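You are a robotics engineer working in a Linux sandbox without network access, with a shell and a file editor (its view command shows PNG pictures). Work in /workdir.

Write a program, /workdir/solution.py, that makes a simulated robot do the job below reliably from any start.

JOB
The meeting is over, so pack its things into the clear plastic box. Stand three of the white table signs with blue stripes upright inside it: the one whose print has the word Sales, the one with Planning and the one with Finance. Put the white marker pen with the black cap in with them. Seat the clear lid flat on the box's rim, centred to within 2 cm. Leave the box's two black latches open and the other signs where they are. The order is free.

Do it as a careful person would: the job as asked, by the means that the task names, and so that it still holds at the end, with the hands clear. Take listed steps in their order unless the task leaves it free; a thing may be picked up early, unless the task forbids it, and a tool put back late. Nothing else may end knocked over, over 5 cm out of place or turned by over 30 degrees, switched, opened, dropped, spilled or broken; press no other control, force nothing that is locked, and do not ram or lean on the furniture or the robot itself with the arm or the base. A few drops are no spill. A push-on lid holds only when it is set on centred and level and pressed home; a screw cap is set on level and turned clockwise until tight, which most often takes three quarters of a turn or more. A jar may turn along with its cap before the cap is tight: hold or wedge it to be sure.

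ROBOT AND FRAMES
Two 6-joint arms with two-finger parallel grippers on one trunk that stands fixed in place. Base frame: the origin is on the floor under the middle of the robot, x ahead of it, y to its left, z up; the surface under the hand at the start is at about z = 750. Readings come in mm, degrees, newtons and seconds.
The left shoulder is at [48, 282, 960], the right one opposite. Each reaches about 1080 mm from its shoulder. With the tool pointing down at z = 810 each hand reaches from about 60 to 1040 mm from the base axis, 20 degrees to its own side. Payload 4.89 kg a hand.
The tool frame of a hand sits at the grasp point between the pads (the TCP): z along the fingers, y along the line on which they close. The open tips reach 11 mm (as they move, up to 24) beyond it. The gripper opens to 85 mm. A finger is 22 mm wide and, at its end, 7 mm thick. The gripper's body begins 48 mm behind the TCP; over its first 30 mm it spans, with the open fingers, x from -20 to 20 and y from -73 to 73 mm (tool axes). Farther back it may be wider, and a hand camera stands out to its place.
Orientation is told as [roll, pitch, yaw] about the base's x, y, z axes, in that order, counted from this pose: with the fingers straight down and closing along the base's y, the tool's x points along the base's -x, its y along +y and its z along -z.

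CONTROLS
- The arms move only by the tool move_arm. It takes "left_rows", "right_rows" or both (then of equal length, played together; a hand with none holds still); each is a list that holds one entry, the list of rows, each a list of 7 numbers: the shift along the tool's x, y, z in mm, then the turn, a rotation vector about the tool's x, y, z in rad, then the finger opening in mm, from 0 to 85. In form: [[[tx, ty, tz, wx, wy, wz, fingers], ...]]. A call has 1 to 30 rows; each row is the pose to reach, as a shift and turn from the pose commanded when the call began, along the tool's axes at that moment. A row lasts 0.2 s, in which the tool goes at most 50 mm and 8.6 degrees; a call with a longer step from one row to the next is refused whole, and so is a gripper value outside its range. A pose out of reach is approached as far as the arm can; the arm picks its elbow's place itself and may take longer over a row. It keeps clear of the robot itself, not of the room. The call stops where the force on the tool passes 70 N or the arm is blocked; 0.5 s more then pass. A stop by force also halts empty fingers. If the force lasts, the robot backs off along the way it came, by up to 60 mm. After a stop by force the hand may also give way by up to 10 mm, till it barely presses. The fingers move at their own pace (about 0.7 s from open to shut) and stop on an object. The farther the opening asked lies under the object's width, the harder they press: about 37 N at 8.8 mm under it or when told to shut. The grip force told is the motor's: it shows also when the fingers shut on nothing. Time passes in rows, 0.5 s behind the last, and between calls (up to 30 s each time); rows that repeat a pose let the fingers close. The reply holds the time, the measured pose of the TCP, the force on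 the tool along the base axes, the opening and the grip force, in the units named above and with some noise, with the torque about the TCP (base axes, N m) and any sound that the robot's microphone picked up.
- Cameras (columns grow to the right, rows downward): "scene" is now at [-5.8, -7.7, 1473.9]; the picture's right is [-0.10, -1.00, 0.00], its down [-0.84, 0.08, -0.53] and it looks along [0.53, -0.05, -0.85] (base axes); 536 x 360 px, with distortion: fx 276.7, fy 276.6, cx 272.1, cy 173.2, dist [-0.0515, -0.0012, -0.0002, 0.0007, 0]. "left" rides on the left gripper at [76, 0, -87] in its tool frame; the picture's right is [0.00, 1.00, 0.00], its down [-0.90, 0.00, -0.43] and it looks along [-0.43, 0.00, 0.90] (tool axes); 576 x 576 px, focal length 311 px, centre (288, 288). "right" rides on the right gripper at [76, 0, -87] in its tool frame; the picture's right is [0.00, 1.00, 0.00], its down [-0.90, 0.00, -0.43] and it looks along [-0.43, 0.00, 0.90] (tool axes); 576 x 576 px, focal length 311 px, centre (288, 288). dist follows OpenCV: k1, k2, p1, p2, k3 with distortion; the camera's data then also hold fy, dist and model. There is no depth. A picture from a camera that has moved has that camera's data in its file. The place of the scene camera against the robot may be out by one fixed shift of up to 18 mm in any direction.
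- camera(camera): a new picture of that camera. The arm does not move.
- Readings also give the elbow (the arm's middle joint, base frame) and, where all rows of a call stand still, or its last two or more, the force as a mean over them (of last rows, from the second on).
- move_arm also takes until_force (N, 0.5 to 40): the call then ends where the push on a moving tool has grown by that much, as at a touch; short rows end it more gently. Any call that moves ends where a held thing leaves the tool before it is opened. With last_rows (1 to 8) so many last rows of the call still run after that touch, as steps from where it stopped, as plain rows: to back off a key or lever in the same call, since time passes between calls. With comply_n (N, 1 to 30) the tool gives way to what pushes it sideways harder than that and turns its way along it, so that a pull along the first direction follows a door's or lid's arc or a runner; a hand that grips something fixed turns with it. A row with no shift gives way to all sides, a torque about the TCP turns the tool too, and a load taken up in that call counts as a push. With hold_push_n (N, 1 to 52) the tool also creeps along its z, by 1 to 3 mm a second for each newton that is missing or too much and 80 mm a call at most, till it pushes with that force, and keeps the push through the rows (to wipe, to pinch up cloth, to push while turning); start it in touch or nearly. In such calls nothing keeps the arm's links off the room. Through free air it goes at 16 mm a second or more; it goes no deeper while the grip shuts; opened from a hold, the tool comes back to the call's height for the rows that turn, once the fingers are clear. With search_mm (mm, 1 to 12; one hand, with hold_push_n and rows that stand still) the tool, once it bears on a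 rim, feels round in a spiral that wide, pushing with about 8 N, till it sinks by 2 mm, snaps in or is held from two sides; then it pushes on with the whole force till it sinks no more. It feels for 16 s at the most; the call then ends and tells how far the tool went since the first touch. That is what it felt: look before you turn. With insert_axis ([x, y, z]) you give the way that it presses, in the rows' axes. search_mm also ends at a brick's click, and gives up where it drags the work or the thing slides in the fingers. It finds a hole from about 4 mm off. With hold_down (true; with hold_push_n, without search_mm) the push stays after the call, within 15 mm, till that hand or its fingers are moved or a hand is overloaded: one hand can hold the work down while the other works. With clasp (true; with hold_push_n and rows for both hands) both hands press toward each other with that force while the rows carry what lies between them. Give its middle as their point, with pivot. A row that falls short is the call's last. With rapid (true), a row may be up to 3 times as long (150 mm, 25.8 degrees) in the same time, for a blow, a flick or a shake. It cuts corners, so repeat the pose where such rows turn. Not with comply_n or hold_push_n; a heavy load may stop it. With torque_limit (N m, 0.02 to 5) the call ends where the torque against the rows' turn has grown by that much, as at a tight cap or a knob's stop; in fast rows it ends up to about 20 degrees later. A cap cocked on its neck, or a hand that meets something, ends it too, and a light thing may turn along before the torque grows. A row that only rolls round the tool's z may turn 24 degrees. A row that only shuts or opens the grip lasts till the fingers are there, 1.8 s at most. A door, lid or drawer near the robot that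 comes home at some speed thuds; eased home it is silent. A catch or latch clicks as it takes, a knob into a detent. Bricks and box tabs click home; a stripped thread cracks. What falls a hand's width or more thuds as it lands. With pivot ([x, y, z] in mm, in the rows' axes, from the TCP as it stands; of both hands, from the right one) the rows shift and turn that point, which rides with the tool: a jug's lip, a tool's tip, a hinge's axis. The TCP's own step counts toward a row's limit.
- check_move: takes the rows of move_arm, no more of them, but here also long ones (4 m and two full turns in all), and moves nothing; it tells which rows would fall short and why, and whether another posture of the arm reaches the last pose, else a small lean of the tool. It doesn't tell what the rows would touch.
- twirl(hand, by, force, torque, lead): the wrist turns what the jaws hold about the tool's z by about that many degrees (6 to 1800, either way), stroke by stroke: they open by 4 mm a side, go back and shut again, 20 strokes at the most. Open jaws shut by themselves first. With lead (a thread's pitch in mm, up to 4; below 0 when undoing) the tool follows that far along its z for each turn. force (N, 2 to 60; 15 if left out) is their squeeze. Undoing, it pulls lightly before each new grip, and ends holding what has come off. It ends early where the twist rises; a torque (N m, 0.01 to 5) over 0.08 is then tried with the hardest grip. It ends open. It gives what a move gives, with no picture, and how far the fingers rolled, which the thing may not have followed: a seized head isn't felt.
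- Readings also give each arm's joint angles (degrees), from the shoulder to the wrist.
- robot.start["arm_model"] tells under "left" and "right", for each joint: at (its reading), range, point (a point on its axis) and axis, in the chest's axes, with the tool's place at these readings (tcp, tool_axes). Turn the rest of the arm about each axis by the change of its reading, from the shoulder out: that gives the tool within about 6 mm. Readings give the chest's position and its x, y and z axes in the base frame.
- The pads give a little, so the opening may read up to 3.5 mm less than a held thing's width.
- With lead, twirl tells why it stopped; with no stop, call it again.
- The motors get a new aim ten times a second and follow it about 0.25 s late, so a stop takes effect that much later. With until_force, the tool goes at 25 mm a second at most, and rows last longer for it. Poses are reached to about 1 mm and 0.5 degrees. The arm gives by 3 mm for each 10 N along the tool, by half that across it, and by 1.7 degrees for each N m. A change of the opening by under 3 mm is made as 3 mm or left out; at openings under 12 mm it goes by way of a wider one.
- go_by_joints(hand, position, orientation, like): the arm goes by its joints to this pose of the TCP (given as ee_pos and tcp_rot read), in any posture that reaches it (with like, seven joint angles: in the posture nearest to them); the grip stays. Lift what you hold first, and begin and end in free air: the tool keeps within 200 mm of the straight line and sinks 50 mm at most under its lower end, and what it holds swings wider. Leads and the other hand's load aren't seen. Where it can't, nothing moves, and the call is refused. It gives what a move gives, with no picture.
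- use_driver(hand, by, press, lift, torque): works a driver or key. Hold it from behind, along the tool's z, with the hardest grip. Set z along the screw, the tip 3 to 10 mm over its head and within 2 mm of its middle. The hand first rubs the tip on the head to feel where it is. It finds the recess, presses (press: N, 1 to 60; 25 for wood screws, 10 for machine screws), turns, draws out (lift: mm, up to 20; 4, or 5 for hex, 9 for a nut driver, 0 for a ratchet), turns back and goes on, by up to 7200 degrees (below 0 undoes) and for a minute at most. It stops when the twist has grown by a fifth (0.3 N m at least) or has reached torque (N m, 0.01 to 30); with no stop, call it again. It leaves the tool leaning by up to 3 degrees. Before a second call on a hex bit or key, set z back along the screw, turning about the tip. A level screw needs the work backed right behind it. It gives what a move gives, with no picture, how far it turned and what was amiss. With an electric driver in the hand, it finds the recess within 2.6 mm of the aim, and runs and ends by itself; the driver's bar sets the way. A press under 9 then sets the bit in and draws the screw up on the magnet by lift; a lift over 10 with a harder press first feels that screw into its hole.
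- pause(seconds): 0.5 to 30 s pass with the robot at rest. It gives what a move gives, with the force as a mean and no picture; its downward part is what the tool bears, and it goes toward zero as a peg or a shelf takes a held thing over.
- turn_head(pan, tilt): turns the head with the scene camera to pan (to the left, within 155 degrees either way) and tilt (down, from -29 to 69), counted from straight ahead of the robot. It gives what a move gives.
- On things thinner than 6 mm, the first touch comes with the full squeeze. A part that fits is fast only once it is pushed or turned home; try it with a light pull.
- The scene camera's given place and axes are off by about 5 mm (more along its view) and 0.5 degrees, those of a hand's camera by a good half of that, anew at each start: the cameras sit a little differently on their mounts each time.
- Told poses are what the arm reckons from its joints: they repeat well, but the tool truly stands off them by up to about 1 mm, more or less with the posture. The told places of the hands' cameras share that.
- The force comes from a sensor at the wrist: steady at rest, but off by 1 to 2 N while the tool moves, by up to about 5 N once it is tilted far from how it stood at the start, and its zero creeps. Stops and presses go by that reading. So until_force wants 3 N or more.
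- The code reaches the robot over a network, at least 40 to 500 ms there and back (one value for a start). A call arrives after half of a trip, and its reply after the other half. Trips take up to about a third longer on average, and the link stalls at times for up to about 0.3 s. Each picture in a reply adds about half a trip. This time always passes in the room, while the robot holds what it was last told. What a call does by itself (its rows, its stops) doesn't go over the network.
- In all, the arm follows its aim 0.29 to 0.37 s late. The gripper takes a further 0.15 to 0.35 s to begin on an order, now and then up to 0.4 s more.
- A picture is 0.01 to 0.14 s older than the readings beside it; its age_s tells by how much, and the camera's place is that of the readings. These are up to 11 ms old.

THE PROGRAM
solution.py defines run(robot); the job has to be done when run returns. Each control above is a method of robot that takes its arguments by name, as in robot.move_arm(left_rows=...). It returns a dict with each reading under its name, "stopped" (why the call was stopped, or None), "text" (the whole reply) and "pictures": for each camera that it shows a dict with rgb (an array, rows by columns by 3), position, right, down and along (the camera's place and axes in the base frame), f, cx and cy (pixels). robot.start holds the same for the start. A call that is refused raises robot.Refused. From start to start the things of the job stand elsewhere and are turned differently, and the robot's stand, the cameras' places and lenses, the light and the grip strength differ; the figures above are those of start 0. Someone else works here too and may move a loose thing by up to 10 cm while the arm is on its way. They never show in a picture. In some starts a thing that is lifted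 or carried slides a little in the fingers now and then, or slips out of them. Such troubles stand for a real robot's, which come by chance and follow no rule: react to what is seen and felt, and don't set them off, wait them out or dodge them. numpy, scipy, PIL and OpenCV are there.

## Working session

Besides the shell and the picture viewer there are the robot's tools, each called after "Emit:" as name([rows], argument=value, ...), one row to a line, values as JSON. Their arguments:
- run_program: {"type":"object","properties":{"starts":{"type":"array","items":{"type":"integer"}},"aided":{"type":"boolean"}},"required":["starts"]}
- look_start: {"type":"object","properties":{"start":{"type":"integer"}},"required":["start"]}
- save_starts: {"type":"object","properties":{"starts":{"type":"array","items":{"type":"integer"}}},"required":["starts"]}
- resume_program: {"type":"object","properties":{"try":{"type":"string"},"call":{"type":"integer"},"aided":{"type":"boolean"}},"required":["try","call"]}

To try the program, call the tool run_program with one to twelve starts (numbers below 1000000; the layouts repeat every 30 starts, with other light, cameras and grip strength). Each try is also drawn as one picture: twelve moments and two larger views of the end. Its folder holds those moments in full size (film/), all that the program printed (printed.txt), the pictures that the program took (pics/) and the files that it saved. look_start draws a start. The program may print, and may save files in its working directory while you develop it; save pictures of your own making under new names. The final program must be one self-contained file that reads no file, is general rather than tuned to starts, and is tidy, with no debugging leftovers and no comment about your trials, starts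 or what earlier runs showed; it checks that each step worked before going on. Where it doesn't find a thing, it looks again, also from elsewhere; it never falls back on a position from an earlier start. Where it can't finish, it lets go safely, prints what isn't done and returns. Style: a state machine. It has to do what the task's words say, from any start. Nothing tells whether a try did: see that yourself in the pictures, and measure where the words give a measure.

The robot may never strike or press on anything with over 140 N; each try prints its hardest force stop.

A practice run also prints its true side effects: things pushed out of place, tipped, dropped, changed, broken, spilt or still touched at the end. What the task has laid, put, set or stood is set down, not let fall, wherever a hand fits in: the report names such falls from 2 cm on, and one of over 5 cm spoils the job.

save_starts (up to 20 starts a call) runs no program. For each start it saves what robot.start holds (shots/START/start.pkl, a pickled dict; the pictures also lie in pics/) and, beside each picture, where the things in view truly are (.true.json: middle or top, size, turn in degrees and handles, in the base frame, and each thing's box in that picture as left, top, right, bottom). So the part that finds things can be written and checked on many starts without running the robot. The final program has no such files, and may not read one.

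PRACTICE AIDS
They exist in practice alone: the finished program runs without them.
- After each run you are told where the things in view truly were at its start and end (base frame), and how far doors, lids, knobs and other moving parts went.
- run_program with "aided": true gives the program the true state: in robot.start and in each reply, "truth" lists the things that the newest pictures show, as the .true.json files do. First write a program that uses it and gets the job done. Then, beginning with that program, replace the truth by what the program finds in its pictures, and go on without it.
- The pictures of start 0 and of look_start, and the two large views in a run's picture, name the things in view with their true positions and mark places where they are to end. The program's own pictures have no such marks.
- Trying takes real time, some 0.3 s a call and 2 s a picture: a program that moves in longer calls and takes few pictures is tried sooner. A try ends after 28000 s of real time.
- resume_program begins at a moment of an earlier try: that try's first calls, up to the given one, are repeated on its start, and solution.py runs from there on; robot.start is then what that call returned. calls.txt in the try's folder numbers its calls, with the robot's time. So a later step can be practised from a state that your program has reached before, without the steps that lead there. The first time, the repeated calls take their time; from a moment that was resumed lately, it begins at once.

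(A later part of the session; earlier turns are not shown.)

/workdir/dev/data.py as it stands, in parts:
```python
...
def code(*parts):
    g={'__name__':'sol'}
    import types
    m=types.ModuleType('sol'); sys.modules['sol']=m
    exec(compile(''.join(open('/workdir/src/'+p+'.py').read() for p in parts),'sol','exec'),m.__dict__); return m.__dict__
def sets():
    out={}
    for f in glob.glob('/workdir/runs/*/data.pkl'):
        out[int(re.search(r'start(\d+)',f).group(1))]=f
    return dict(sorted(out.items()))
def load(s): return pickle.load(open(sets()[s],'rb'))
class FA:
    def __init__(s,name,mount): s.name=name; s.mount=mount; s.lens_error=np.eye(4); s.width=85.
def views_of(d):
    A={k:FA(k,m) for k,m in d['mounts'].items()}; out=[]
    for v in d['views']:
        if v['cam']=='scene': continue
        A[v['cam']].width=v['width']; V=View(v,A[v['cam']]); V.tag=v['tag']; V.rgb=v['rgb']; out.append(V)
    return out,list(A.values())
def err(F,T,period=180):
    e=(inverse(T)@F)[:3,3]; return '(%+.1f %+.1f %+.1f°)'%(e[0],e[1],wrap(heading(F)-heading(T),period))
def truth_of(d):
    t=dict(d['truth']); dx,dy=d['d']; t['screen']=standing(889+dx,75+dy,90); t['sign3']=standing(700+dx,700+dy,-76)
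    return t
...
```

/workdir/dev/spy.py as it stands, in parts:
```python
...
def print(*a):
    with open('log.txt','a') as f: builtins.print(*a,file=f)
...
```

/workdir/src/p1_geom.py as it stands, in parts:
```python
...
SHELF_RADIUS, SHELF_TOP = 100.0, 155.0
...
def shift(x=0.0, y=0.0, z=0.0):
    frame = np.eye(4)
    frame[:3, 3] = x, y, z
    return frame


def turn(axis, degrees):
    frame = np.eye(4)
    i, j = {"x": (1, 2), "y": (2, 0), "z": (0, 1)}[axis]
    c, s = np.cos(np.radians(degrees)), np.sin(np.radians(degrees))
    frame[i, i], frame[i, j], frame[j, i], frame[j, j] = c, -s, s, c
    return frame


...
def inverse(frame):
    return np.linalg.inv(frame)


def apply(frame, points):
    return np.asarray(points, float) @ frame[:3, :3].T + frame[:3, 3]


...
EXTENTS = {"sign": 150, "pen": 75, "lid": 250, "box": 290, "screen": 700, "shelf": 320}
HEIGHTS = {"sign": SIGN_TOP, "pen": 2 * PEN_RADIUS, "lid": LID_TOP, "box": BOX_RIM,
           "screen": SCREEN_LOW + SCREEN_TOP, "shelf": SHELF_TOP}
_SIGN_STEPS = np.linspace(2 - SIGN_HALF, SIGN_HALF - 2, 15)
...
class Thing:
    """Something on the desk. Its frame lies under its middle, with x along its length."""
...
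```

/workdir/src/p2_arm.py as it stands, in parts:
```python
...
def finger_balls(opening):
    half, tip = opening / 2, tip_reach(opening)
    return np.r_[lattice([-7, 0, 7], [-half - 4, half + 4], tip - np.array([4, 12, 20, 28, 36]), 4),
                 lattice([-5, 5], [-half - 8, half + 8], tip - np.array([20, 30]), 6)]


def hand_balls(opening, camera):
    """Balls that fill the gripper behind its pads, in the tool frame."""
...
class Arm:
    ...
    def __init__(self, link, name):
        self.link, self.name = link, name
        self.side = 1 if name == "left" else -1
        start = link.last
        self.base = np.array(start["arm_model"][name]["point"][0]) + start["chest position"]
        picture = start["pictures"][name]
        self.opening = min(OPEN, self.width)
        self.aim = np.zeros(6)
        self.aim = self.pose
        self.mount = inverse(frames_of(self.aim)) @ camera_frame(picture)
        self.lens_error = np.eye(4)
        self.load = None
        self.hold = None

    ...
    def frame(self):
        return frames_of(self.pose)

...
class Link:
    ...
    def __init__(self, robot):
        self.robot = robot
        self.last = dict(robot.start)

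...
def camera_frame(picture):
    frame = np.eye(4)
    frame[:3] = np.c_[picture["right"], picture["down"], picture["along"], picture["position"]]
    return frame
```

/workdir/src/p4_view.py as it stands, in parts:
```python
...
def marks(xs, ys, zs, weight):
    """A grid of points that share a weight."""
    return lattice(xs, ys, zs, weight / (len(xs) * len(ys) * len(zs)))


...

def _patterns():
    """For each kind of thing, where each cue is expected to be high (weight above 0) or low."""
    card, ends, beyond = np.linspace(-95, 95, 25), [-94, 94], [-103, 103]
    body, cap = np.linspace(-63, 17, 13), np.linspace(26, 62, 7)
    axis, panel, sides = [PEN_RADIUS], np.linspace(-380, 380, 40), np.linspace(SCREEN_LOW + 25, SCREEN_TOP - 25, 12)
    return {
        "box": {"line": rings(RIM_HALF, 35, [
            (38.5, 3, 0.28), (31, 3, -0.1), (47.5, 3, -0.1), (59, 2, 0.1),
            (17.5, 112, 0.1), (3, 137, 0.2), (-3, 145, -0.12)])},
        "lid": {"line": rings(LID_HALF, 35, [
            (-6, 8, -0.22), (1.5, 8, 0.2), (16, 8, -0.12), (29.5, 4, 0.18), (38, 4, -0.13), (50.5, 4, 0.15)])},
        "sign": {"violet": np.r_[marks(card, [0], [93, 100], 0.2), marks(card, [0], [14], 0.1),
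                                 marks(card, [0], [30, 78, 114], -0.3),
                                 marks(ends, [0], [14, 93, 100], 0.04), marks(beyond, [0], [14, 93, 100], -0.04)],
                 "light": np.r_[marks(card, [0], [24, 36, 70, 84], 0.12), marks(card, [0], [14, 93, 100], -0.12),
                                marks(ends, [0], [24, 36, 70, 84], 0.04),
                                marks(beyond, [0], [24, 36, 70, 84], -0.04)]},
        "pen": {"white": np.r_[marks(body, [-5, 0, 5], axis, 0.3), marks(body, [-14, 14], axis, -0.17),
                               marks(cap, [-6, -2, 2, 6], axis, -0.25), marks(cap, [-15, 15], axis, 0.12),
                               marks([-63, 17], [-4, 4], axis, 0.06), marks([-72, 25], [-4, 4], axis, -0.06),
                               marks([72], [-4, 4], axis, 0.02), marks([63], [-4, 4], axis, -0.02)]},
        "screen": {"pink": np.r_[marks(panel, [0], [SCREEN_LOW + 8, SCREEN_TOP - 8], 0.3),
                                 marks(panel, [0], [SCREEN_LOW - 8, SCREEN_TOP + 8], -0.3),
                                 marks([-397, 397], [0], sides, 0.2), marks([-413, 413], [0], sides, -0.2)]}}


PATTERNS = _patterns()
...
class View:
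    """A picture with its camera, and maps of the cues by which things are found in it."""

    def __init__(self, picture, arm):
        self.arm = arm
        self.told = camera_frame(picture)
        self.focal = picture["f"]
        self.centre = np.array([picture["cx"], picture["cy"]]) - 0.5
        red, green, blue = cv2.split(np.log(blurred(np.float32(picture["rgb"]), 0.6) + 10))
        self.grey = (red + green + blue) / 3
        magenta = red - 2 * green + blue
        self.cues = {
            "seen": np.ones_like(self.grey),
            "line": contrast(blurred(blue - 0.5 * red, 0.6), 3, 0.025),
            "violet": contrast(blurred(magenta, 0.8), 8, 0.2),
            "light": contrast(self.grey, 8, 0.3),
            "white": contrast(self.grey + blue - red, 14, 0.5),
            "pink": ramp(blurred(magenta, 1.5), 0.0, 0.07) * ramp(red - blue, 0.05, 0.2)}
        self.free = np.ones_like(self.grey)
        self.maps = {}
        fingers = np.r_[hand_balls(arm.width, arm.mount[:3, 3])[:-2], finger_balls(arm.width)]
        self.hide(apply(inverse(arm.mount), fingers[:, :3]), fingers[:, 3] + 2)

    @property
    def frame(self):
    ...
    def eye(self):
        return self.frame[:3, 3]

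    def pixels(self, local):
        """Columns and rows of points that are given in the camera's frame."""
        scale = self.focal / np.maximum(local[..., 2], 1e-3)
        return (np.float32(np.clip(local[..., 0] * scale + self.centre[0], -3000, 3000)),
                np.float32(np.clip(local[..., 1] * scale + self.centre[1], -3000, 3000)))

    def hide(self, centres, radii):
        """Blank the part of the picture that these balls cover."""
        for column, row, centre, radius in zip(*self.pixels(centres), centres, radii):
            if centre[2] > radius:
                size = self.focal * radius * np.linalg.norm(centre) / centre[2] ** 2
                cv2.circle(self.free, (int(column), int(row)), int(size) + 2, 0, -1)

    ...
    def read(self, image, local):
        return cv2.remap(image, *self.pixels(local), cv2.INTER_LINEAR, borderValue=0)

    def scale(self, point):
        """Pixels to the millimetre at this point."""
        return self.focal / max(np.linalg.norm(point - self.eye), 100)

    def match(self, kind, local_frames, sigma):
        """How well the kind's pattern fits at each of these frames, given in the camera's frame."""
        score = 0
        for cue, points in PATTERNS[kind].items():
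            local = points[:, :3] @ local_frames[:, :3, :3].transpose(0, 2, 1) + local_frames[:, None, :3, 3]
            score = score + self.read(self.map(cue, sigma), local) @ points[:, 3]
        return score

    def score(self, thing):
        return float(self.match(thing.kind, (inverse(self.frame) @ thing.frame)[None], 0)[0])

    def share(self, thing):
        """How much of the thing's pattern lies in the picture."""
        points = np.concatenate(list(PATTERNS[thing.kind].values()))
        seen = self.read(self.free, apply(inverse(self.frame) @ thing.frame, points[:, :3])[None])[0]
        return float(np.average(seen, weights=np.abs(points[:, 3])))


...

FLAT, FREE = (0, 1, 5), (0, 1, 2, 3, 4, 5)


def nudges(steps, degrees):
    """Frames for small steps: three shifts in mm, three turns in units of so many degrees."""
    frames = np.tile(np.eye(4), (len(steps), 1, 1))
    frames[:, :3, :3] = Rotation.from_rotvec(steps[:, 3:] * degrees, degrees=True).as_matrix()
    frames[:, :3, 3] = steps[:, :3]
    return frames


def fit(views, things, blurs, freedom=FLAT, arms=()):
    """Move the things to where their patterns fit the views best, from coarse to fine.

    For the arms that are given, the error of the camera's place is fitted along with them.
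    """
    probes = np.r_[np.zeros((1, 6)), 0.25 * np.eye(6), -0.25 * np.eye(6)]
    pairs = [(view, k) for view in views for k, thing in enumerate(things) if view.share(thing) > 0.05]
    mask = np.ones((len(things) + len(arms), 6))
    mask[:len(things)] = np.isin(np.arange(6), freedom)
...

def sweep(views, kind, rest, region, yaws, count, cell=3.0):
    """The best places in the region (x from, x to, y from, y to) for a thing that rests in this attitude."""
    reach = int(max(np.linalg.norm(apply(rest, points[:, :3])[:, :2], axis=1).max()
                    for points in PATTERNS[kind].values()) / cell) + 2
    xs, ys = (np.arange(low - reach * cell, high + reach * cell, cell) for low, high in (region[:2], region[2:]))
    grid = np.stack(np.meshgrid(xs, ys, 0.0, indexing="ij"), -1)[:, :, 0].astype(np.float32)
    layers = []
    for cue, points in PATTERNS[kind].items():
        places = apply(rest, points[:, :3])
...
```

View /workdir/viz/a.png

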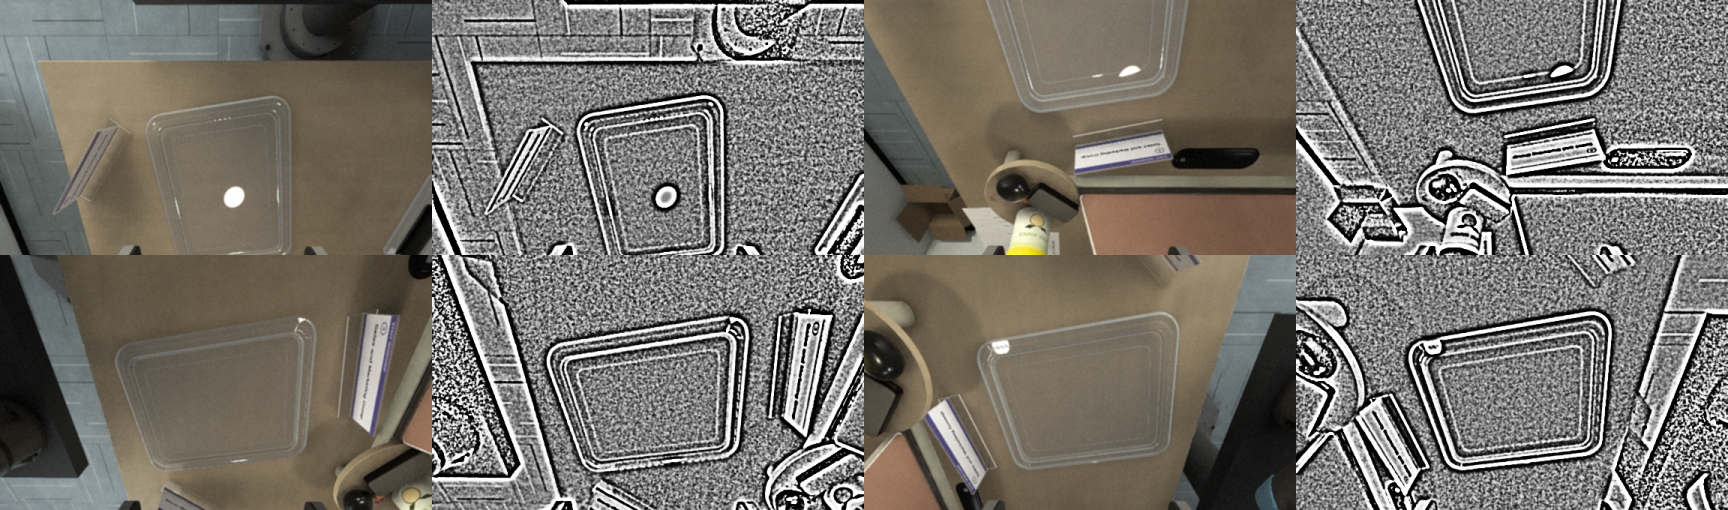

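```bash
cd /workdir; cat > /tmp/k1.py <<'E'
exec(open('/workdir/dev/data.py').read())
globals().update(code('p1_geom','p2_arm','p3_plan','p4_view'))
E={}; ims=[]
for s in sets():
    d=load(s); V,A=views_of(d); T=truth_of(d)
    th=[Thing('sign' if 'sign' in k else k,f) for k,f in T.items() if k not in('screen','sign3')]
    fit(V,th,(6,3,1.5,0),(),A)
    for a in A:
        e=a.lens_error; E[s,a.name]=e
        print(s,a.name,e[:3,3],Rotation.from_matrix(e[:3,:3]).as_rotvec(degrees=True),[round(v.score(t),2) for v in V if v.arm is a for t,k in zip(th,T) if v.tag==k], d['mounts'][a.name][:3,3])
        if s<4: ims.append(np.mean([v.rgb[300:576:1,:,::-1] for v in V if v.arm is a],0).astype(np.uint8))
pickle.dump(E,open('/tmp/E.pkl','wb'))
im=np.vstack([np.hstack(ims[k:k+2]) for k in range(0,4,2)])
cv2.imwrite('/workdir/viz/a.png',np.uint8(255*(im/255)**.6))
E
python /tmp/k1.py
```

```text
0 left [-2.28 -0.57 -3.35] [-0.23  0.19  0.13] [0.84, 0.77, 0.54] [ 76.9    0.51 -86.5 ]
0 right [-1.65 -0.38 -5.14] [-0.26 -0.1  -0.1 ] [0.57, 0.55, 0.55, 0.66, 0.49] [ 76.8   0.  -86.3]
1 left [-1.82 -2.56  1.94] [ 0.15 -0.12  0.06] [0.55, 0.86, 0.84, 0.52] [ 76.6   0.5 -86.5]
1 right [-3.22  1.66 -2.33] [-0.19 -0.36 -0.07] [0.57, 0.51, 0.73, 0.67] [ 76.45   0.45 -86.43]
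2 left [ 0.06 -1.54  2.7 ] [ 0.25 -0.12  0.09] [0.56, 0.85, 0.82, 0.54] [ 76.4  -0.6 -86.6]
2 right [ 2.08 -0.5   6.33] [ 0.12 -0.24 -0.2 ] [0.55, 0.49, 0.68, 0.53] [ 75.85  -0.25 -86.67]
3 left [ 0.81 -0.59 -5.78] [ 0.13  0.18 -0.14] [0.49, 0.85, 0.83, 0.57] [ 75.6  -0.5 -86.6]
3 right [ 0.83  1.33 -3.29] [-0.08  0.05  0.02] [0.61, 0.58, 0.68, 0.57] [ 76.     0.25 -86.3 ]
4 left [ 0.25  1.05 -1.44] [-0.14  0.19  0.05] [0.58, 0.87, 0.85, 0.53] [ 76.4   0.1 -86.5]
4 right [-0.01  1.24  2.06] [0.27 0.11 0.09] [0.6, 0.58, 0.77, 0.6] [ 75.95   0.55 -86.37]
5 left [-1.76  0.01 -9.87] [ 0.31 -0.06  0.08] [0.57, 0.86, 0.59, 0.53] [ 75.15  -0.5  -85.03]
5 right [ 0.85  0.06 -0.52] [-0.13  0.01  0.29] [0.61, 0.52, 0.59, 0.44] [ 75.85   0.37 -86.03]
6 left [-0.34 -1.    0.99] [ 0.1   0.01 -0.2 ] [0.54, 0.83, 0.78, 0.58] [ 75.8   0.3 -86.6]
6 right [ 0.5   1.22 -0.19] [-0.12 -0.06  0.01] [0.56, 0.55, 0.65, 0.62] [ 76.4   0.5 -86.3]
7 left [-1.77 -2.28 -0.52] [-0.09 -0.21  0.49] [0.56, 0.82, 0.8, 0.53] [ 76.55   0.6  -86.27]
7 right [0.16 1.84 1.77] [-0.09 -0.16  0.29] [0.57, 0.59, 0.69, 0.6] [ 77.2   0.  -86. ]
8 left [-0.73 -2.46  1.21] [-0.29  0.06  0.25] [0.55, 0.77, 0.75, 0.57] [ 76.4   -0.48 -86.6 ]
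8 right [-1.66  1.31 -2.78] [-0.17 -0.31 -0.18] [0.56, 0.53, 0.6, 0.58] [ 76.2  -0.4 -86.1]
9 left [ 0.11  0.48 -0.58] [-0.1  -0.17  0.19] [0.54, 0.82, 0.8, 0.56] [ 76.7  -0.8 -86.8]
9 right [-4.16 -1.73 -3.21] [ 0.14 -0.01 -0.44] [0.55, 0.55, 0.63, 0.56] [ 75.9  -0.7 -86.2]
10 left [-1.37 -1.42  8.99] [ 0.2   0.28 -0.5 ] [0.5, 0.53, 0.8, 0.76, 0.56] [ 76.6   0.4 -86.6]
10 right [-0.4  -0.68  0.99] [0.03 0.03 0.18] [0.55, 0.54, 0.37] [ 76.9  -0.1 -86.2]
12 left [ 3.04 -2.27  0.35] [0.16 0.12 0.16] [0.56, 0.82, 0.82, 0.56] [ 75.9   -0.53 -86.6 ]
12 right [ 0.74 -3.5  -6.62] [0.03 0.26 0.29] [0.56, 0.56, 0.62, 0.47] [ 75.75   0.07 -86.13]
```

View /workdir/viz/a.png

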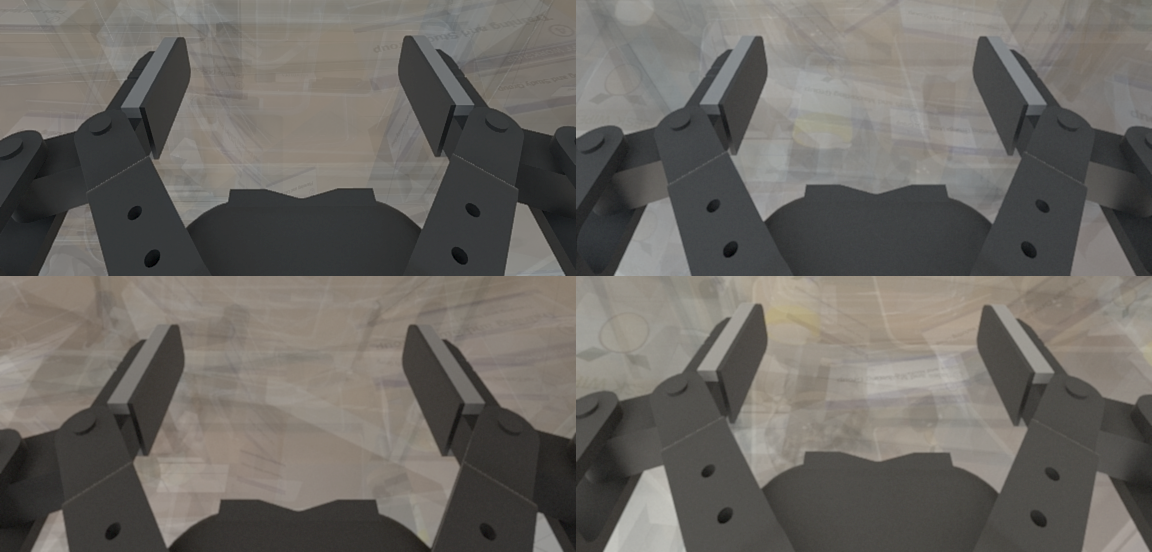

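```bash
cd /workdir; cat > /tmp/k2.py <<'E'
exec(open('/workdir/dev/data.py').read())
globals().update(code('p1_geom','p2_arm','p3_plan','p4_view'))
E=pickle.load(open('/tmp/E.pkl','rb')); ims=[]
for s in (0,1,5,10):
    d=load(s); V,A=views_of(d); raw=[v for v in d['views'] if v['cam']!='scene']
    for a in A[:1]:
        M=np.array([inverse(r['tool'])@v.told for r,v in zip(raw,V) if v.arm is a])
        print(s,a.name,a.mount[:3,3],M[:,:3,3].mean(0),M[:,:3,3].std(0),[r['width'] for r in raw][:3], M[:,:3,2].mean(0)*100,M[:,:3,2].std(0)*100)
        im=np.mean([v.rgb[:,:,::-1] for v in V if v.arm is a],0); im=np.uint8(255*(im/255)**.5)
        im=cv2.resize(im,None,fx=3,fy=3,interpolation=cv2.INTER_CUBIC); v=[v for v in V if v.arm is a][0]
        C=inverse(M[0]@E[s,a.name])
        for side in(-1,1):
          for P in ([[11,side*42.5,11],[-11,side*42.5,11],[-11,side*42.5,-26.5],[11,side*42.5,-26.5]],[[11,side*42.5,11],[11,side*49.5,11],[11,side*49.5,-26.5],[11,side*42.5,-26.5]]):
            c,r=v.pixels(apply(C,P)); cv2.polylines(im,[np.int32(np.c_[c,r]*3+1.5)],True,(0,255,0),1)
        ims.append(np.hstack([im[930:1500,300:680],im[930:1500,1100:1480]]))
cv2.imwrite('/workdir/viz/a.png',np.vstack([np.hstack(ims[:2]),np.hstack(ims[2:])]))
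E
python /tmp/k2.py
```

```text
0 left [ 76.9    0.51 -86.5 ] [ 76.43   0.35 -86.61] [0.53 0.46 0.15] [85.2, 85.2, 85.2] [-42.98  -0.08  90.3 ] [0.1  0.09 0.05]
1 left [ 76.6   0.5 -86.5] [ 76.34   0.33 -86.51] [0.36 0.44 0.22] [85.3, 85.3, 85.3] [-42.99   0.02  90.29] [0.06 0.09 0.03]
5 left [ 75.15  -0.5  -85.03] [ 75.29  -0.24 -84.79] [0.53 0.48 0.25] [85.1, 85.1, 85.1] [-43.09   0.06  90.24] [0.14 0.09 0.06]
10 left [ 76.6   0.4 -86.6] [ 76.43   0.34 -86.6 ] [0.36 0.42 0.2 ] [85.1, 85.1, 85.1] [-42.88  -0.08  90.34] [0.15 0.13 0.07]
```

View /workdir/viz/a.png

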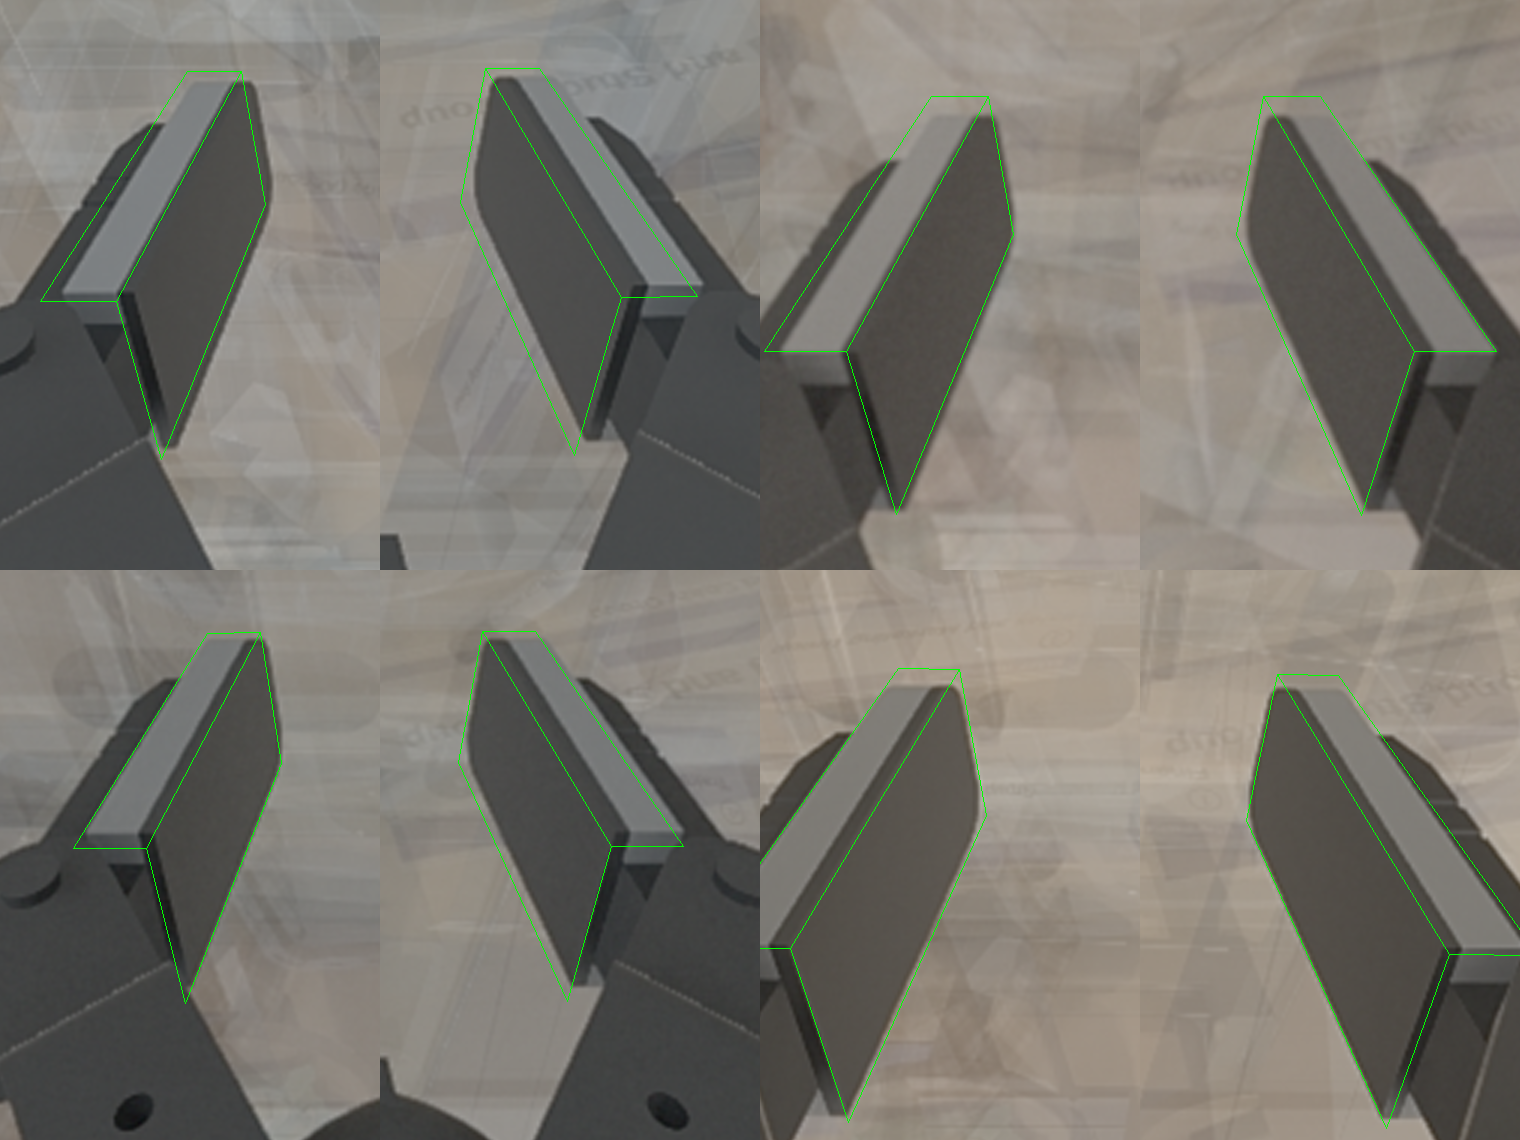

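```bash
cd /workdir; python - <<'E'
p='/workdir/src/p4_view.py'; s=open(p).read()
s=s.replace('''def _patterns():''','''def pad_edges():
    """Light and dark points beside the edges of both open pads, in the tool frame."""
    pad, edges = np.linspace(-22, 6, 12), []
    for side in (-1, 1):
        for xs, y, zs, weight in (([-10.5], 42.8, pad, 0.1), (np.linspace(-7, 7, 8), 42.8, [10], 0.1),
                                  ([10.5], 44.4, pad, -0.1), ([10.5], 49.0, pad[:6], 0.05)):
            edges += [marks(xs, [side * (y - 0.7)], zs, weight), marks(xs, [side * (y + 0.7)], zs, -weight)]
    return np.concatenate(edges)


def _patterns():''')
s=s.replace('''    return {
        "box":''','''    return {
        "hand": {"grey": pad_edges()},
        "box":''')
s=s.replace('''            "seen": np.ones_like(self.grey),
''','''            "grey": 3 * self.grey,
''')
s=s.replace('''        self.maps = {}
        fingers = np.r_[hand_balls(arm.width, arm.mount[:3, 3])[:-2], finger_balls(arm.width)]
        self.hide(apply(inverse(arm.mount), fingers[:, :3]), fingers[:, 3] + 2)
''','''        self.maps = {}
        if not with_hand:
            hand = np.r_[hand_balls(arm.width, arm.mount[:3, 3])[:-2], finger_balls(arm.width)]
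            self.hide(apply(inverse(arm.mount @ arm.lens_error), hand[:, :3]), hand[:, 3] + 2)
''')
s=s.replace("def __init__(self, picture, arm):","def __init__(self, picture, arm, with_hand=False):")
a=s.index('def fit('); b=s.index('def sweep(')
s=s[:a]+'''def sightings(views, things):
    return [(view, thing) for thing in things for view in views if view.share(thing) > 0.05]


def fit(pairs, things, blurs, freedom=FLAT, arms=()):
    """Move the things to where their patterns fit best in the views paired with them, from coarse to fine.

    For the arms that are given, the error of the camera's place is fitted along with them.
    """
    probes = np.r_[np.zeros((1, 6)), 0.25 * np.eye(6), -0.25 * np.eye(6)]
    movers = [*things, *arms]
    mask = np.array([np.isin(range(6), freedom)] * len(things) + [np.ones(6)] * len(arms))
    spring = np.array([np.zeros(6)] * len(things) + [[0.001, 0.001, 0.0003, 0.004, 0.004, 0.004]] * len(arms))

    def placed(mover, step):
        if mover in arms:
            return nudges(step + probes, LENS_TURN)
        centre = shift(*mover.middle)
        return centre @ nudges(step + probes, 50 / EXTENTS[mover.kind]) @ inverse(centre) @ mover.frame

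    def cost(flat, blur):
        steps = flat.reshape(-1, 6)
        frames = {mover: placed(mover, step) for mover, step in zip(movers, steps)}
        total, slope = np.sum(spring * steps ** 2), 2 * spring * steps
        for view, thing in pairs:
            cameras = inverse(view.told @ frames.get(view.arm, view.arm.lens_error[None]))
            own = frames.get(thing, thing.frame[None])
            scores = view.match(thing.kind, np.r_[cameras[0] @ own, cameras[1:] @ own[0]],
                                blur * view.scale(thing.middle))
            total -= scores[0]
            changes = scores[1:].reshape(-1, 2, 6)
            for mover, (more, less) in zip([m for m in (thing, view.arm) if m in frames], changes):
                slope[movers.index(mover)] -= 2 * (more - less)
        return 30 * total, 30 * (slope * mask).ravel()

    flat = np.array([np.zeros(6)] * len(things) + [arm.lens_steps for arm in arms]).ravel()
    for blur in blurs:
        flat = optimize.minimize(cost, flat, (blur,), "L-BFGS-B", jac=True,
                                 options={"maxiter": 30, "maxfun": 45, "ftol": 1e-5}).x
    for mover, step in zip(movers, flat.reshape(-1, 6)):
        if mover in arms:
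            mover.lens_steps, mover.lens_error = step, placed(mover, step)[0]
        else:
            mover.frame = placed(mover, step)[0]


def calibrate(arm, pictures):
    """Find the error of the camera's place from the open pads, which stand out in the mean of its pictures."""
    view = View(dict(pictures[0], rgb=np.mean([picture["rgb"] for picture in pictures], 0)), arm, with_hand=True)
    hand = Thing("hand", view.told @ inverse(arm.mount))
    steps = np.array([(x, y, z, 0, 0, 0) for x in np.arange(-7, 7.1) for y in np.arange(-7, 7.1)
                      for z in np.arange(-14, 14.1, 2)])
    arm.lens_steps = steps[np.argmax(view.match("hand", inverse(arm.mount @ nudges(steps, LENS_TURN)), 2))]
    fit([(view, hand)], [], (0.5, 0.2), arms=[arm])
    return view, hand


'''+s[b:]
s=s.replace("FLAT, FREE = (0, 1, 5), (0, 1, 2, 3, 4, 5)\n","FLAT, FREE = (0, 1, 5), (0, 1, 2, 3, 4, 5)\nLENS_TURN = 0.12\n")
open(p,'w').write(s)
p='/workdir/src/p1_geom.py'; s=open(p).read()
s=s.replace('"shelf": SHELF_TOP}','"shelf": SHELF_TOP, "hand": 0}')
open(p,'w').write(s)
p='/workdir/src/p2_arm.py'; s=open(p).read()
s=s.replace("        self.lens_error = np.eye(4)\n","        self.lens_steps, self.lens_error = np.zeros(6), np.eye(4)\n")
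open(p,'w').write(s)
p='/workdir/dev/data.py'; s=open(p).read()
s=s.replace("s.width=85.","s.width=85.; s.lens_steps=np.zeros(6)")
s=s.replace("out=[]\n    for v in d['views']:","""out=[]
    for k,a in A.items():
        P=[v for v in d['views'] if v['cam']==k and v['tag']=='survey']
        a.mount=np.mean([inverse(v['tool'])@camera_frame(v) for v in P],0); a.pair=calibrate(a,P)
    for v in d['views']:""")
open(p,'w').write(s)
E
cat > /tmp/k3.py <<'E'
exec(open('/workdir/dev/data.py').read())
globals().update(code('p1_geom','p2_arm','p3_plan','p4_view'))
D=[]
for s in sets():
    d=load(s); t0=time.time(); V,A=views_of(d); t1=time.time()-t0; T=truth_of(d)
    th=[Thing('sign' if 'sign' in k else k,f) for k,f in T.items() if k not in('screen','sign3')]
    first=[a.lens_error for a in A]; sc=[a.pair[0].score(a.pair[1]) for a in A]
    fit(sightings(V,th),[],(3,1.5,0),(),A)
    for a,f,c in zip(A,first,sc):
        e=a.lens_error; pad=apply(inverse(a.mount),[0,0,-8]); x=apply(f,apply(inverse(e),pad))-pad; D.append(x)
        print(s,a.name,'%.1fs'%t1,'%.2f'%c,f[:3,3],e[:3,3],Rotation.from_matrix(e[:3,:3]).as_rotvec(degrees=True),x)
print(np.mean(D,0),np.std(D,0))
E
python /tmp/k3.py
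```

```text
0 left 1.2s 1.85 [-2.9   0.97 -4.94] [-2.42 -0.04 -3.44] [-0.17  0.19  0.14] [-0.73  0.68 -1.39]
0 right 1.2s 1.78 [-2.55  1.04 -6.69] [-2.13  1.07 -4.56] [-0.03 -0.08 -0.04] [-0.27 -0.08 -2.12]
1 left 1.2s 1.71 [-2.53 -2.63  0.48] [-2.46 -3.28  2.02] [ 0.07 -0.06  0.09] [ 0.1   0.78 -1.58]
1 right 1.2s 1.66 [-3.32  4.14 -3.96] [-3.5   2.45 -2.34] [-0.11 -0.34 -0.05] [ 0.65  1.51 -1.57]
2 left 1.0s 1.90 [-0.27  0.42 -0.49] [-0.77 -2.54  2.04] [0.11 0.   0.09] [ 0.55  3.17 -2.61]
2 right 1.0s 1.62 [1.94 0.19 4.74] [ 1.1  -0.69  6.49] [ 0.09 -0.14 -0.14] [ 1.04  0.96 -1.77]
3 left 0.9s 1.72 [ 1.23 -0.12 -7.12] [ 1.1  -1.04 -5.84] [ 0.07  0.15 -0.14] [-0.21  1.02 -1.32]
3 right 0.9s 1.77 [ 0.78  3.84 -5.22] [ 0.79  1.58 -3.23] [-0.05  0.05  0.02] [-0.09  2.17 -1.96]
4 left 1.0s 1.73 [ 0.28  4.32 -3.24] [-0.06  1.77 -1.56] [-0.07  0.22  0.03] [-0.03  2.44 -1.65]
4 right 1.0s 1.70 [-0.56  1.37  0.73] [-0.03  1.39  2.08] [0.29 0.12 0.1 ] [-0.65  0.52 -1.53]
5 left 0.9s 1.79 [ -2.67   1.39 -10.56] [ -2.85  -0.13 -10.17] [0.28 0.03 0.1 ] [ 0.2   2.07 -0.57]
5 right 0.9s 1.84 [ 1.39  2.02 -1.94] [ 2.11  0.74 -0.62] [-0.07 -0.15  0.27] [-0.27  1.18 -1.28]
6 left 1.0s 1.88 [-0.59 -0.81 -0.78] [-0.32 -1.74  0.72] [-0.02 -0.01 -0.21] [-0.36  0.9  -1.49]
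6 right 1.0s 1.68 [ 0.6   2.57 -1.71] [0.33 1.78 0.02] [-0.05 -0.07  0.09] [ 0.43  0.69 -1.7 ]
7 left 1.0s 1.94 [-3.11 -1.12 -1.71] [-2.39 -1.77 -0.21] [-0.03 -0.14  0.5 ] [-0.16  0.56 -1.48]
7 right 1.0s 1.87 [-0.26  2.86  0.75] [-0.06  1.9   1.81] [-0.09 -0.14  0.29] [ 0.19  0.8  -1.01]
8 left 1.0s 1.88 [-0.59 -0.52 -0.86] [-0.31 -2.43  1.32] [-0.29 -0.01  0.21] [-0.22  1.37 -1.98]
8 right 1.0s 1.85 [-1.77  3.45 -4.12] [-1.95  1.31 -2.69] [-0.18 -0.28 -0.17] [ 0.59  1.85 -1.34]
9 left 0.8s 1.75 [ 0.35  2.73 -1.87] [-1.02  0.74 -0.65] [-0.07 -0.03  0.2 ] [ 1.56  1.84 -1.17]
9 right 0.8s 1.79 [-3.89 -0.81 -4.44] [-4.72 -1.87 -3.16] [ 0.13  0.04 -0.4 ] [ 0.39  1.28 -1.34]
10 left 1.0s 1.93 [-0.08 -1.15  7.6 ] [-2.37 -1.5   8.86] [ 0.15  0.37 -0.41] [ 1.39  0.58 -1.33]
10 right 1.0s 1.75 [ 0.09  0.98 -0.01] [-0.47 -1.16  0.65] [-0.04  0.03  0.17] [ 0.63  2.07 -0.63]
12 left 0.9s 1.88 [ 3.37 -1.42 -1.32] [ 3.75 -3.12  0.1 ] [0.06 0.07 0.12] [-0.41  1.86 -1.48]
12 right 0.9s 1.81 [-0.46 -2.15 -7.99] [ 1.08 -3.57 -6.5 ] [0.04 0.23 0.28] [-1.74  1.46 -1.5 ]
[ 0.11  1.32 -1.49] [0.7  0.73 0.43]
```

```bash
cd /workdir; python - <<'E'
p='/workdir/src/p4_view.py'; s=open(p).read()
s=s.replace("np.linspace(-22, 6, 12), []","np.linspace(-20, 8, 12), []")
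s=s.replace("(([-10.5], 42.8, pad, 0.1), (np.linspace(-7, 7, 8), 42.8, [10], 0.1),","(([-10], 42.8, pad, 0.1), (np.linspace(-7, 7, 8), 42.8, [11.9], 0.1),")
s=s.replace("([10.5], 44.4, pad, -0.1), ([10.5], 49.0,","([11], 44.4, pad, -0.1), ([11], 49.0,")
open(p,'w').write(s)
E
cat > /tmp/f3.py <<'E'
exec(open('/workdir/dev/data.py').read())
globals().update(code('p1_geom','p2_arm','p3_plan','p4_view'))
acc={}; plane={}
for s in sets():
    d=load(s); V,A=views_of(d); T=truth_of(d)
    th={k:Thing('sign' if 'sign' in k else k,f) for k,f in T.items() if k not in('screen',)}
    fit(sightings(V,th.values())+[a.pair for a in A],list(th.values()),(1.5,0),FLAT,A)
    print(s,[k+err(t.frame,T[k]) for k,t in th.items()])
    for v in V:
        for name,hx,hy,zs in (('lid',197,152,np.arange(-15,35,1.)),('box',194,149,np.arange(-15,165,1.))):
            if v.share(th[name])<.2: continue
            F=inverse(v.frame)@th[name].frame; ds=np.arange(-20,70,1.)
            for k in range(4):
                h,l=(hx,hy) if k%2==0 else (hy,hx)
                for t in np.linspace(-(l-70),l-70,9):
                    D,Z=np.meshgrid(ds,zs); P=apply(F@turn('z',90*k),np.stack([h-D,np.full_like(D,t),Z],-1))
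                    a=acc.setdefault((name,k%2),[0,0]); w=v.read(v.free,P)*(P[...,2]<650)
                    a[0]=a[0]+v.read(v.cues['line'],P)*w; a[1]=a[1]+w
            X,Y=np.meshgrid(np.arange(0,230,1.),np.arange(0,180,1.))
            for z in ((5,) if name=='lid' else (3,137)):
              for sx in(-1,1):
                for sy in(-1,1):
                    P=apply(F,np.stack([X*sx,Y*sy,0*X+z],-1)); a=plane.setdefault((name,z),[0,0]); w=v.read(v.free,P)*(P[...,2]<650)
                    a[0]=a[0]+v.read(v.cues['line'],P)*w; a[1]=a[1]+w
ims=[]
for k,(a,w) in acc.items():
    m=a/w
    im=cv2.resize(np.clip(128+m*160,0,255).astype(np.uint8)[::-1],None,fx=3,fy=3,interpolation=cv2.INTER_CUBIC); ims.append(cv2.copyMakeBorder(im,540-im.shape[0],0,0,6,0))
    mx=(ndimage.maximum_filter(m,(15,7))==m)&(m>0.1); mn=(ndimage.minimum_filter(m,(15,7))==m)&(m<-0.15)
    print(k,'max (inset,z,val)',[(int(j-20),int(i-15),round(float(m[i,j]),2)) for i,j in zip(*np.nonzero(mx))]); print('   min',[(int(j-20),int(i-15),round(float(m[i,j]),2)) for i,j in zip(*np.nonzero(mn))])
    if k[0]=='lid': print(np.round(m[15+5,10:80]*10).astype(int))
top=np.hstack(ims); P=[]
for (name,z),(a,w) in plane.items():
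    im=cv2.cvtColor(cv2.resize(np.clip(128+a/w*160,0,255).astype(np.uint8),None,fx=2,fy=2,interpolation=cv2.INTER_CUBIC),8)
    for x,y,zz,ww in PATTERNS[name]['line']:
        if name=='lid' or abs(zz-z)<3: cv2.circle(im,(int(2*x+1),int(2*y+1)),1,(0,0,255) if ww>0 else (255,128,0),-1)
    P.append(im)
P=np.hstack(P); top=cv2.cvtColor(cv2.copyMakeBorder(top,0,0,0,P.shape[1]-top.shape[1],0),8)
cv2.imwrite('/workdir/viz/a.png',np.vstack([top,P]))
E
python /tmp/f3.py
```

```text
0 ['sign0(-0.2 +1.1 -0.1°)', 'sign1(-0.5 +0.6 -0.2°)', 'sign2(+0.0 +0.1 +0.4°)', 'box(+0.9 -0.4 -0.1°)', 'pen(+0.8 +0.1 -0.2°)', 'lid(-1.2 +0.0 +0.2°)', 'sign3(+0.1 -0.5 -0.0°)']
1 ['sign0(-0.2 +0.8 -0.2°)', 'sign1(-0.3 -0.0 +0.0°)', 'sign2(-0.0 -0.1 +0.1°)', 'box(-0.1 +0.6 +0.4°)', 'pen(+1.9 +0.6 -0.1°)', 'lid(+0.6 -0.3 +0.2°)', 'sign3(+0.4 -0.3 +0.0°)']
2 ['sign0(-1.2 -1.4 -0.4°)', 'sign1(-0.1 -0.9 +0.1°)', 'sign2(-1.1 -0.2 +0.4°)', 'box(-0.1 -0.3 +0.3°)', 'pen(+1.5 +1.7 +1.4°)', 'lid(-0.7 +1.2 +0.3°)', 'sign3(+0.9 +0.7 -0.1°)']
3 ['sign0(-0.5 +1.0 -0.0°)', 'sign1(+0.3 +0.6 +0.3°)', 'sign2(+0.7 +0.8 +0.2°)', 'box(+0.2 +0.5 -0.1°)', 'pen(+1.5 +0.7 -0.4°)', 'lid(+0.6 +0.6 +0.3°)', 'sign3(+0.6 +0.8 -0.0°)']
4 ['sign0(-0.1 -0.7 +0.1°)', 'sign1(-0.8 -1.4 -0.6°)', 'sign2(+0.9 -0.5 +0.2°)', 'box(-0.5 +0.0 -0.4°)', 'pen(+0.6 +1.5 +1.7°)', 'lid(-0.7 +0.8 +0.1°)', 'sign3(+0.9 +0.5 +0.3°)']
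5 ['sign0(+0.6 +2.2 -0.2°)', 'sign1(-2.0 +0.1 +0.2°)', 'sign2(+0.8 +1.8 +0.3°)', 'box(+0.0 +1.5 -0.3°)', 'pen(+2.8 -0.5 -1.2°)', 'lid(+2.1 -0.9 +0.2°)', 'sign3(+0.4 +0.9 +0.1°)']
6 ['sign0(+0.2 -0.7 +0.7°)', 'sign1(-0.0 +0.6 +0.3°)', 'sign2(+1.0 +0.4 -0.1°)', 'box(+1.0 -1.0 -0.2°)', 'pen(+1.4 +1.5 -0.6°)', 'lid(-0.7 -0.8 +0.2°)', 'sign3(+0.5 -0.4 -0.1°)']
7 ['sign0(-0.0 +0.2 -0.1°)', 'sign1(+0.2 +0.4 +0.1°)', 'sign2(-0.4 -0.2 -0.4°)', 'box(-0.1 -0.5 -0.4°)', 'pen(+1.9 -0.4 -1.1°)', 'lid(-0.4 -0.4 +0.2°)', 'sign3(+0.2 +0.1 +0.1°)']
8 ['sign0(+0.5 -0.6 -0.1°)', 'sign1(-0.2 -0.4 +0.2°)', 'sign2(+0.6 +0.3 -0.2°)', 'box(-0.1 +0.5 +0.2°)', 'pen(+2.6 +1.1 -2.4°)', 'lid(+0.8 +0.1 +0.3°)', 'sign3(+0.3 -0.1 -0.3°)']
9 ['sign0(+0.2 -0.5 -0.3°)', 'sign1(+0.2 +0.5 +0.3°)', 'sign2(+0.1 +0.3 +0.1°)', 'box(+0.2 +0.3 +0.3°)', 'pen(+1.0 +1.5 -0.5°)', 'lid(-0.1 -0.3 +0.1°)', 'sign3(-0.4 +0.2 -0.1°)']
10 ['sign0(+0.9 +1.5 +0.3°)', 'sign1(-0.3 +1.4 -0.3°)', 'sign2(+1.4 -1.6 -0.1°)', 'box(-0.1 -1.6 -0.4°)', 'pen(+1.7 +0.2 -3.7°)', 'lid(-1.7 -0.2 +0.2°)', 'sign3(-0.2 -0.6 -0.1°)']
12 ['sign0(-0.9 +0.1 -0.6°)', 'sign1(+0.8 -1.0 -0.4°)', 'sign2(+0.5 +0.3 +0.4°)', 'box(+1.3 -0.7 -0.5°)', 'pen(+1.5 -1.0 -2.6°)', 'lid(+0.2 -0.8 +0.3°)', 'sign3(+0.9 -0.5 +0.0°)']
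('lid', 0) max (inset,z,val) [(17, -15, 0.13), (29, 3, 0.86), (51, 4, 0.69), (1, 10, 0.87), (24, 14, 0.77), (13, 18, 0.23), (37, 34, 0.24)]
   min [(12, -15, -0.22), (2, -10, -0.27), (33, 0, -0.55), (56, 2, -0.29), (46, 6, -0.29), (26, 7, -0.48), (-4, 12, -0.75), (19, 15, -0.5), (39, 29, -0.2)]
[-5 -5 -6 -6 -6 -4 -1  3  6  8  8  7  6  4  1 -1 -2 -2 -1 -1 -1 -2 -2 -3 -3 -3 -2 -1  0  1  3  3  2  0 -3 -4 -4 -1  5  8  8  4  0 -3 -5 -5 -5 -4 -4 -3 -3 -2 -2 -2 -3 -3 -3 -2 -1  2  6  7  6  3  0 -2
 -2 -3 -2 -2]
('lid', 1) max (inset,z,val) [(-7, -14, 0.26), (19, -1, 0.2), (29, 4, 0.87), (51, 5, 0.65), (2, 12, 0.84), (24, 13, 0.75), (12, 15, 0.22), (37, 27, 0.14), (58, 30, 0.11)]
   min [(6, -15, -0.18), (1, -8, -0.22), (54, -6, -0.18), (5, 1, -0.23), (25, 4, -0.45), (45, 4, -0.27), (57, 4, -0.22), (35, 8, -0.49), (18, 12, -0.39), (-3, 13, -0.74), (8, 13, -0.19), (29, 15, -0.39), (49, 18, -0.21), (22, 25, -0.36), (45, 34, -0.17)]
[-3 -4 -5 -5 -5 -4 -2  1  4  5  5  5  4  2  0 -1 -1  0  0  1  0 -1 -2 -2 -3 -3 -3 -3 -2  0  1  1  0 -1 -3 -4 -3  0  5  8  8  6  1 -2 -4 -5 -4 -4 -3 -3 -3 -2 -2 -2 -3 -3 -3 -2 -1  2  5  6  6  4  1 -1
 -2 -2 -2 -2]
('box', 0) max (inset,z,val) [(38, 2, 0.89), (59, 2, 0.73), (-19, 31, 0.12), (-15, 39, 0.12), (-14, 85, 0.13), (-12, 107, 0.22), (17, 111, 0.77), (-9, 116, 0.23), (2, 129, 0.65), (-16, 137, 0.16), (4, 142, 0.76), (-4, 155, 0.15), (41, 161, 0.11)]
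   min [(65, 0, -0.36), (30, 2, -0.67), (46, 2, -0.66), (-19, 18, -0.18), (60, 41, -0.3), (-9, 42, -0.18), (-18, 45, -0.21), (-5, 52, -0.18), (48, 52, -0.23), (-10, 62, -0.18), (-17, 69, -0.21), (8, 72, -0.2), (57, 77, -0.21), (-5, 83, -0.17), (69, 84, -0.19), (-12, 95, -0.15), (63, 98, -0.22), (22, 108, -0.36), (-1, 114, -0.34), (13, 114, -0.37), (69, 120, -0.22), (-15, 123, -0.44), (11, 127, -0.35), (35, 132, -0.2), (19, 142, -0.38), (-1, 143, -0.37), (41, 153, -0.15), (6, 158, -0.31), (31, 163, -0.21), (37, 164, -0.18), (46, 164, -0.16)]
('box', 1) max (inset,z,val) [(38, 2, 0.95), (59, 2, 0.75), (-15, 49, 0.16), (43, 61, 0.15), (62, 64, 0.18), (6, 92, 0.23), (-17, 103, 0.24), (18, 112, 0.88), (-11, 116, 0.2), (2, 130, 0.87), (31, 135, 0.18), (4, 142, 0.89), (14, 142, 0.56), (17, 155, 0.38), (25, 161, 0.33)]
   min [(46, 1, -0.69), (66, 2, -0.39), (30, 3, -0.67), (-16, 15, -0.16), (11, 33, -0.18), (-11, 39, -0.21), (47, 44, -0.36), (13, 48, -0.15), (66, 51, -0.38), (-18, 56, -0.2), (-2, 57, -0.18), (54, 68, -0.31), (7, 77, -0.36), (-12, 90, -0.34), (65, 90, -0.15), (40, 93, -0.18), (0, 101, -0.42), (41, 103, -0.17), (21, 106, -0.57), (14, 117, -0.59), (40, 123, -0.19), (58, 129, -0.16), (53, 131, -0.17), (38, 136, -0.26), (18, 140, -0.56), (-2, 141, -0.72), (26, 141, -0.43), (44, 146, -0.26), (45, 155, -0.24), (53, 158, -0.24), (60, 162, -0.22), (12, 163, -0.35)]
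```

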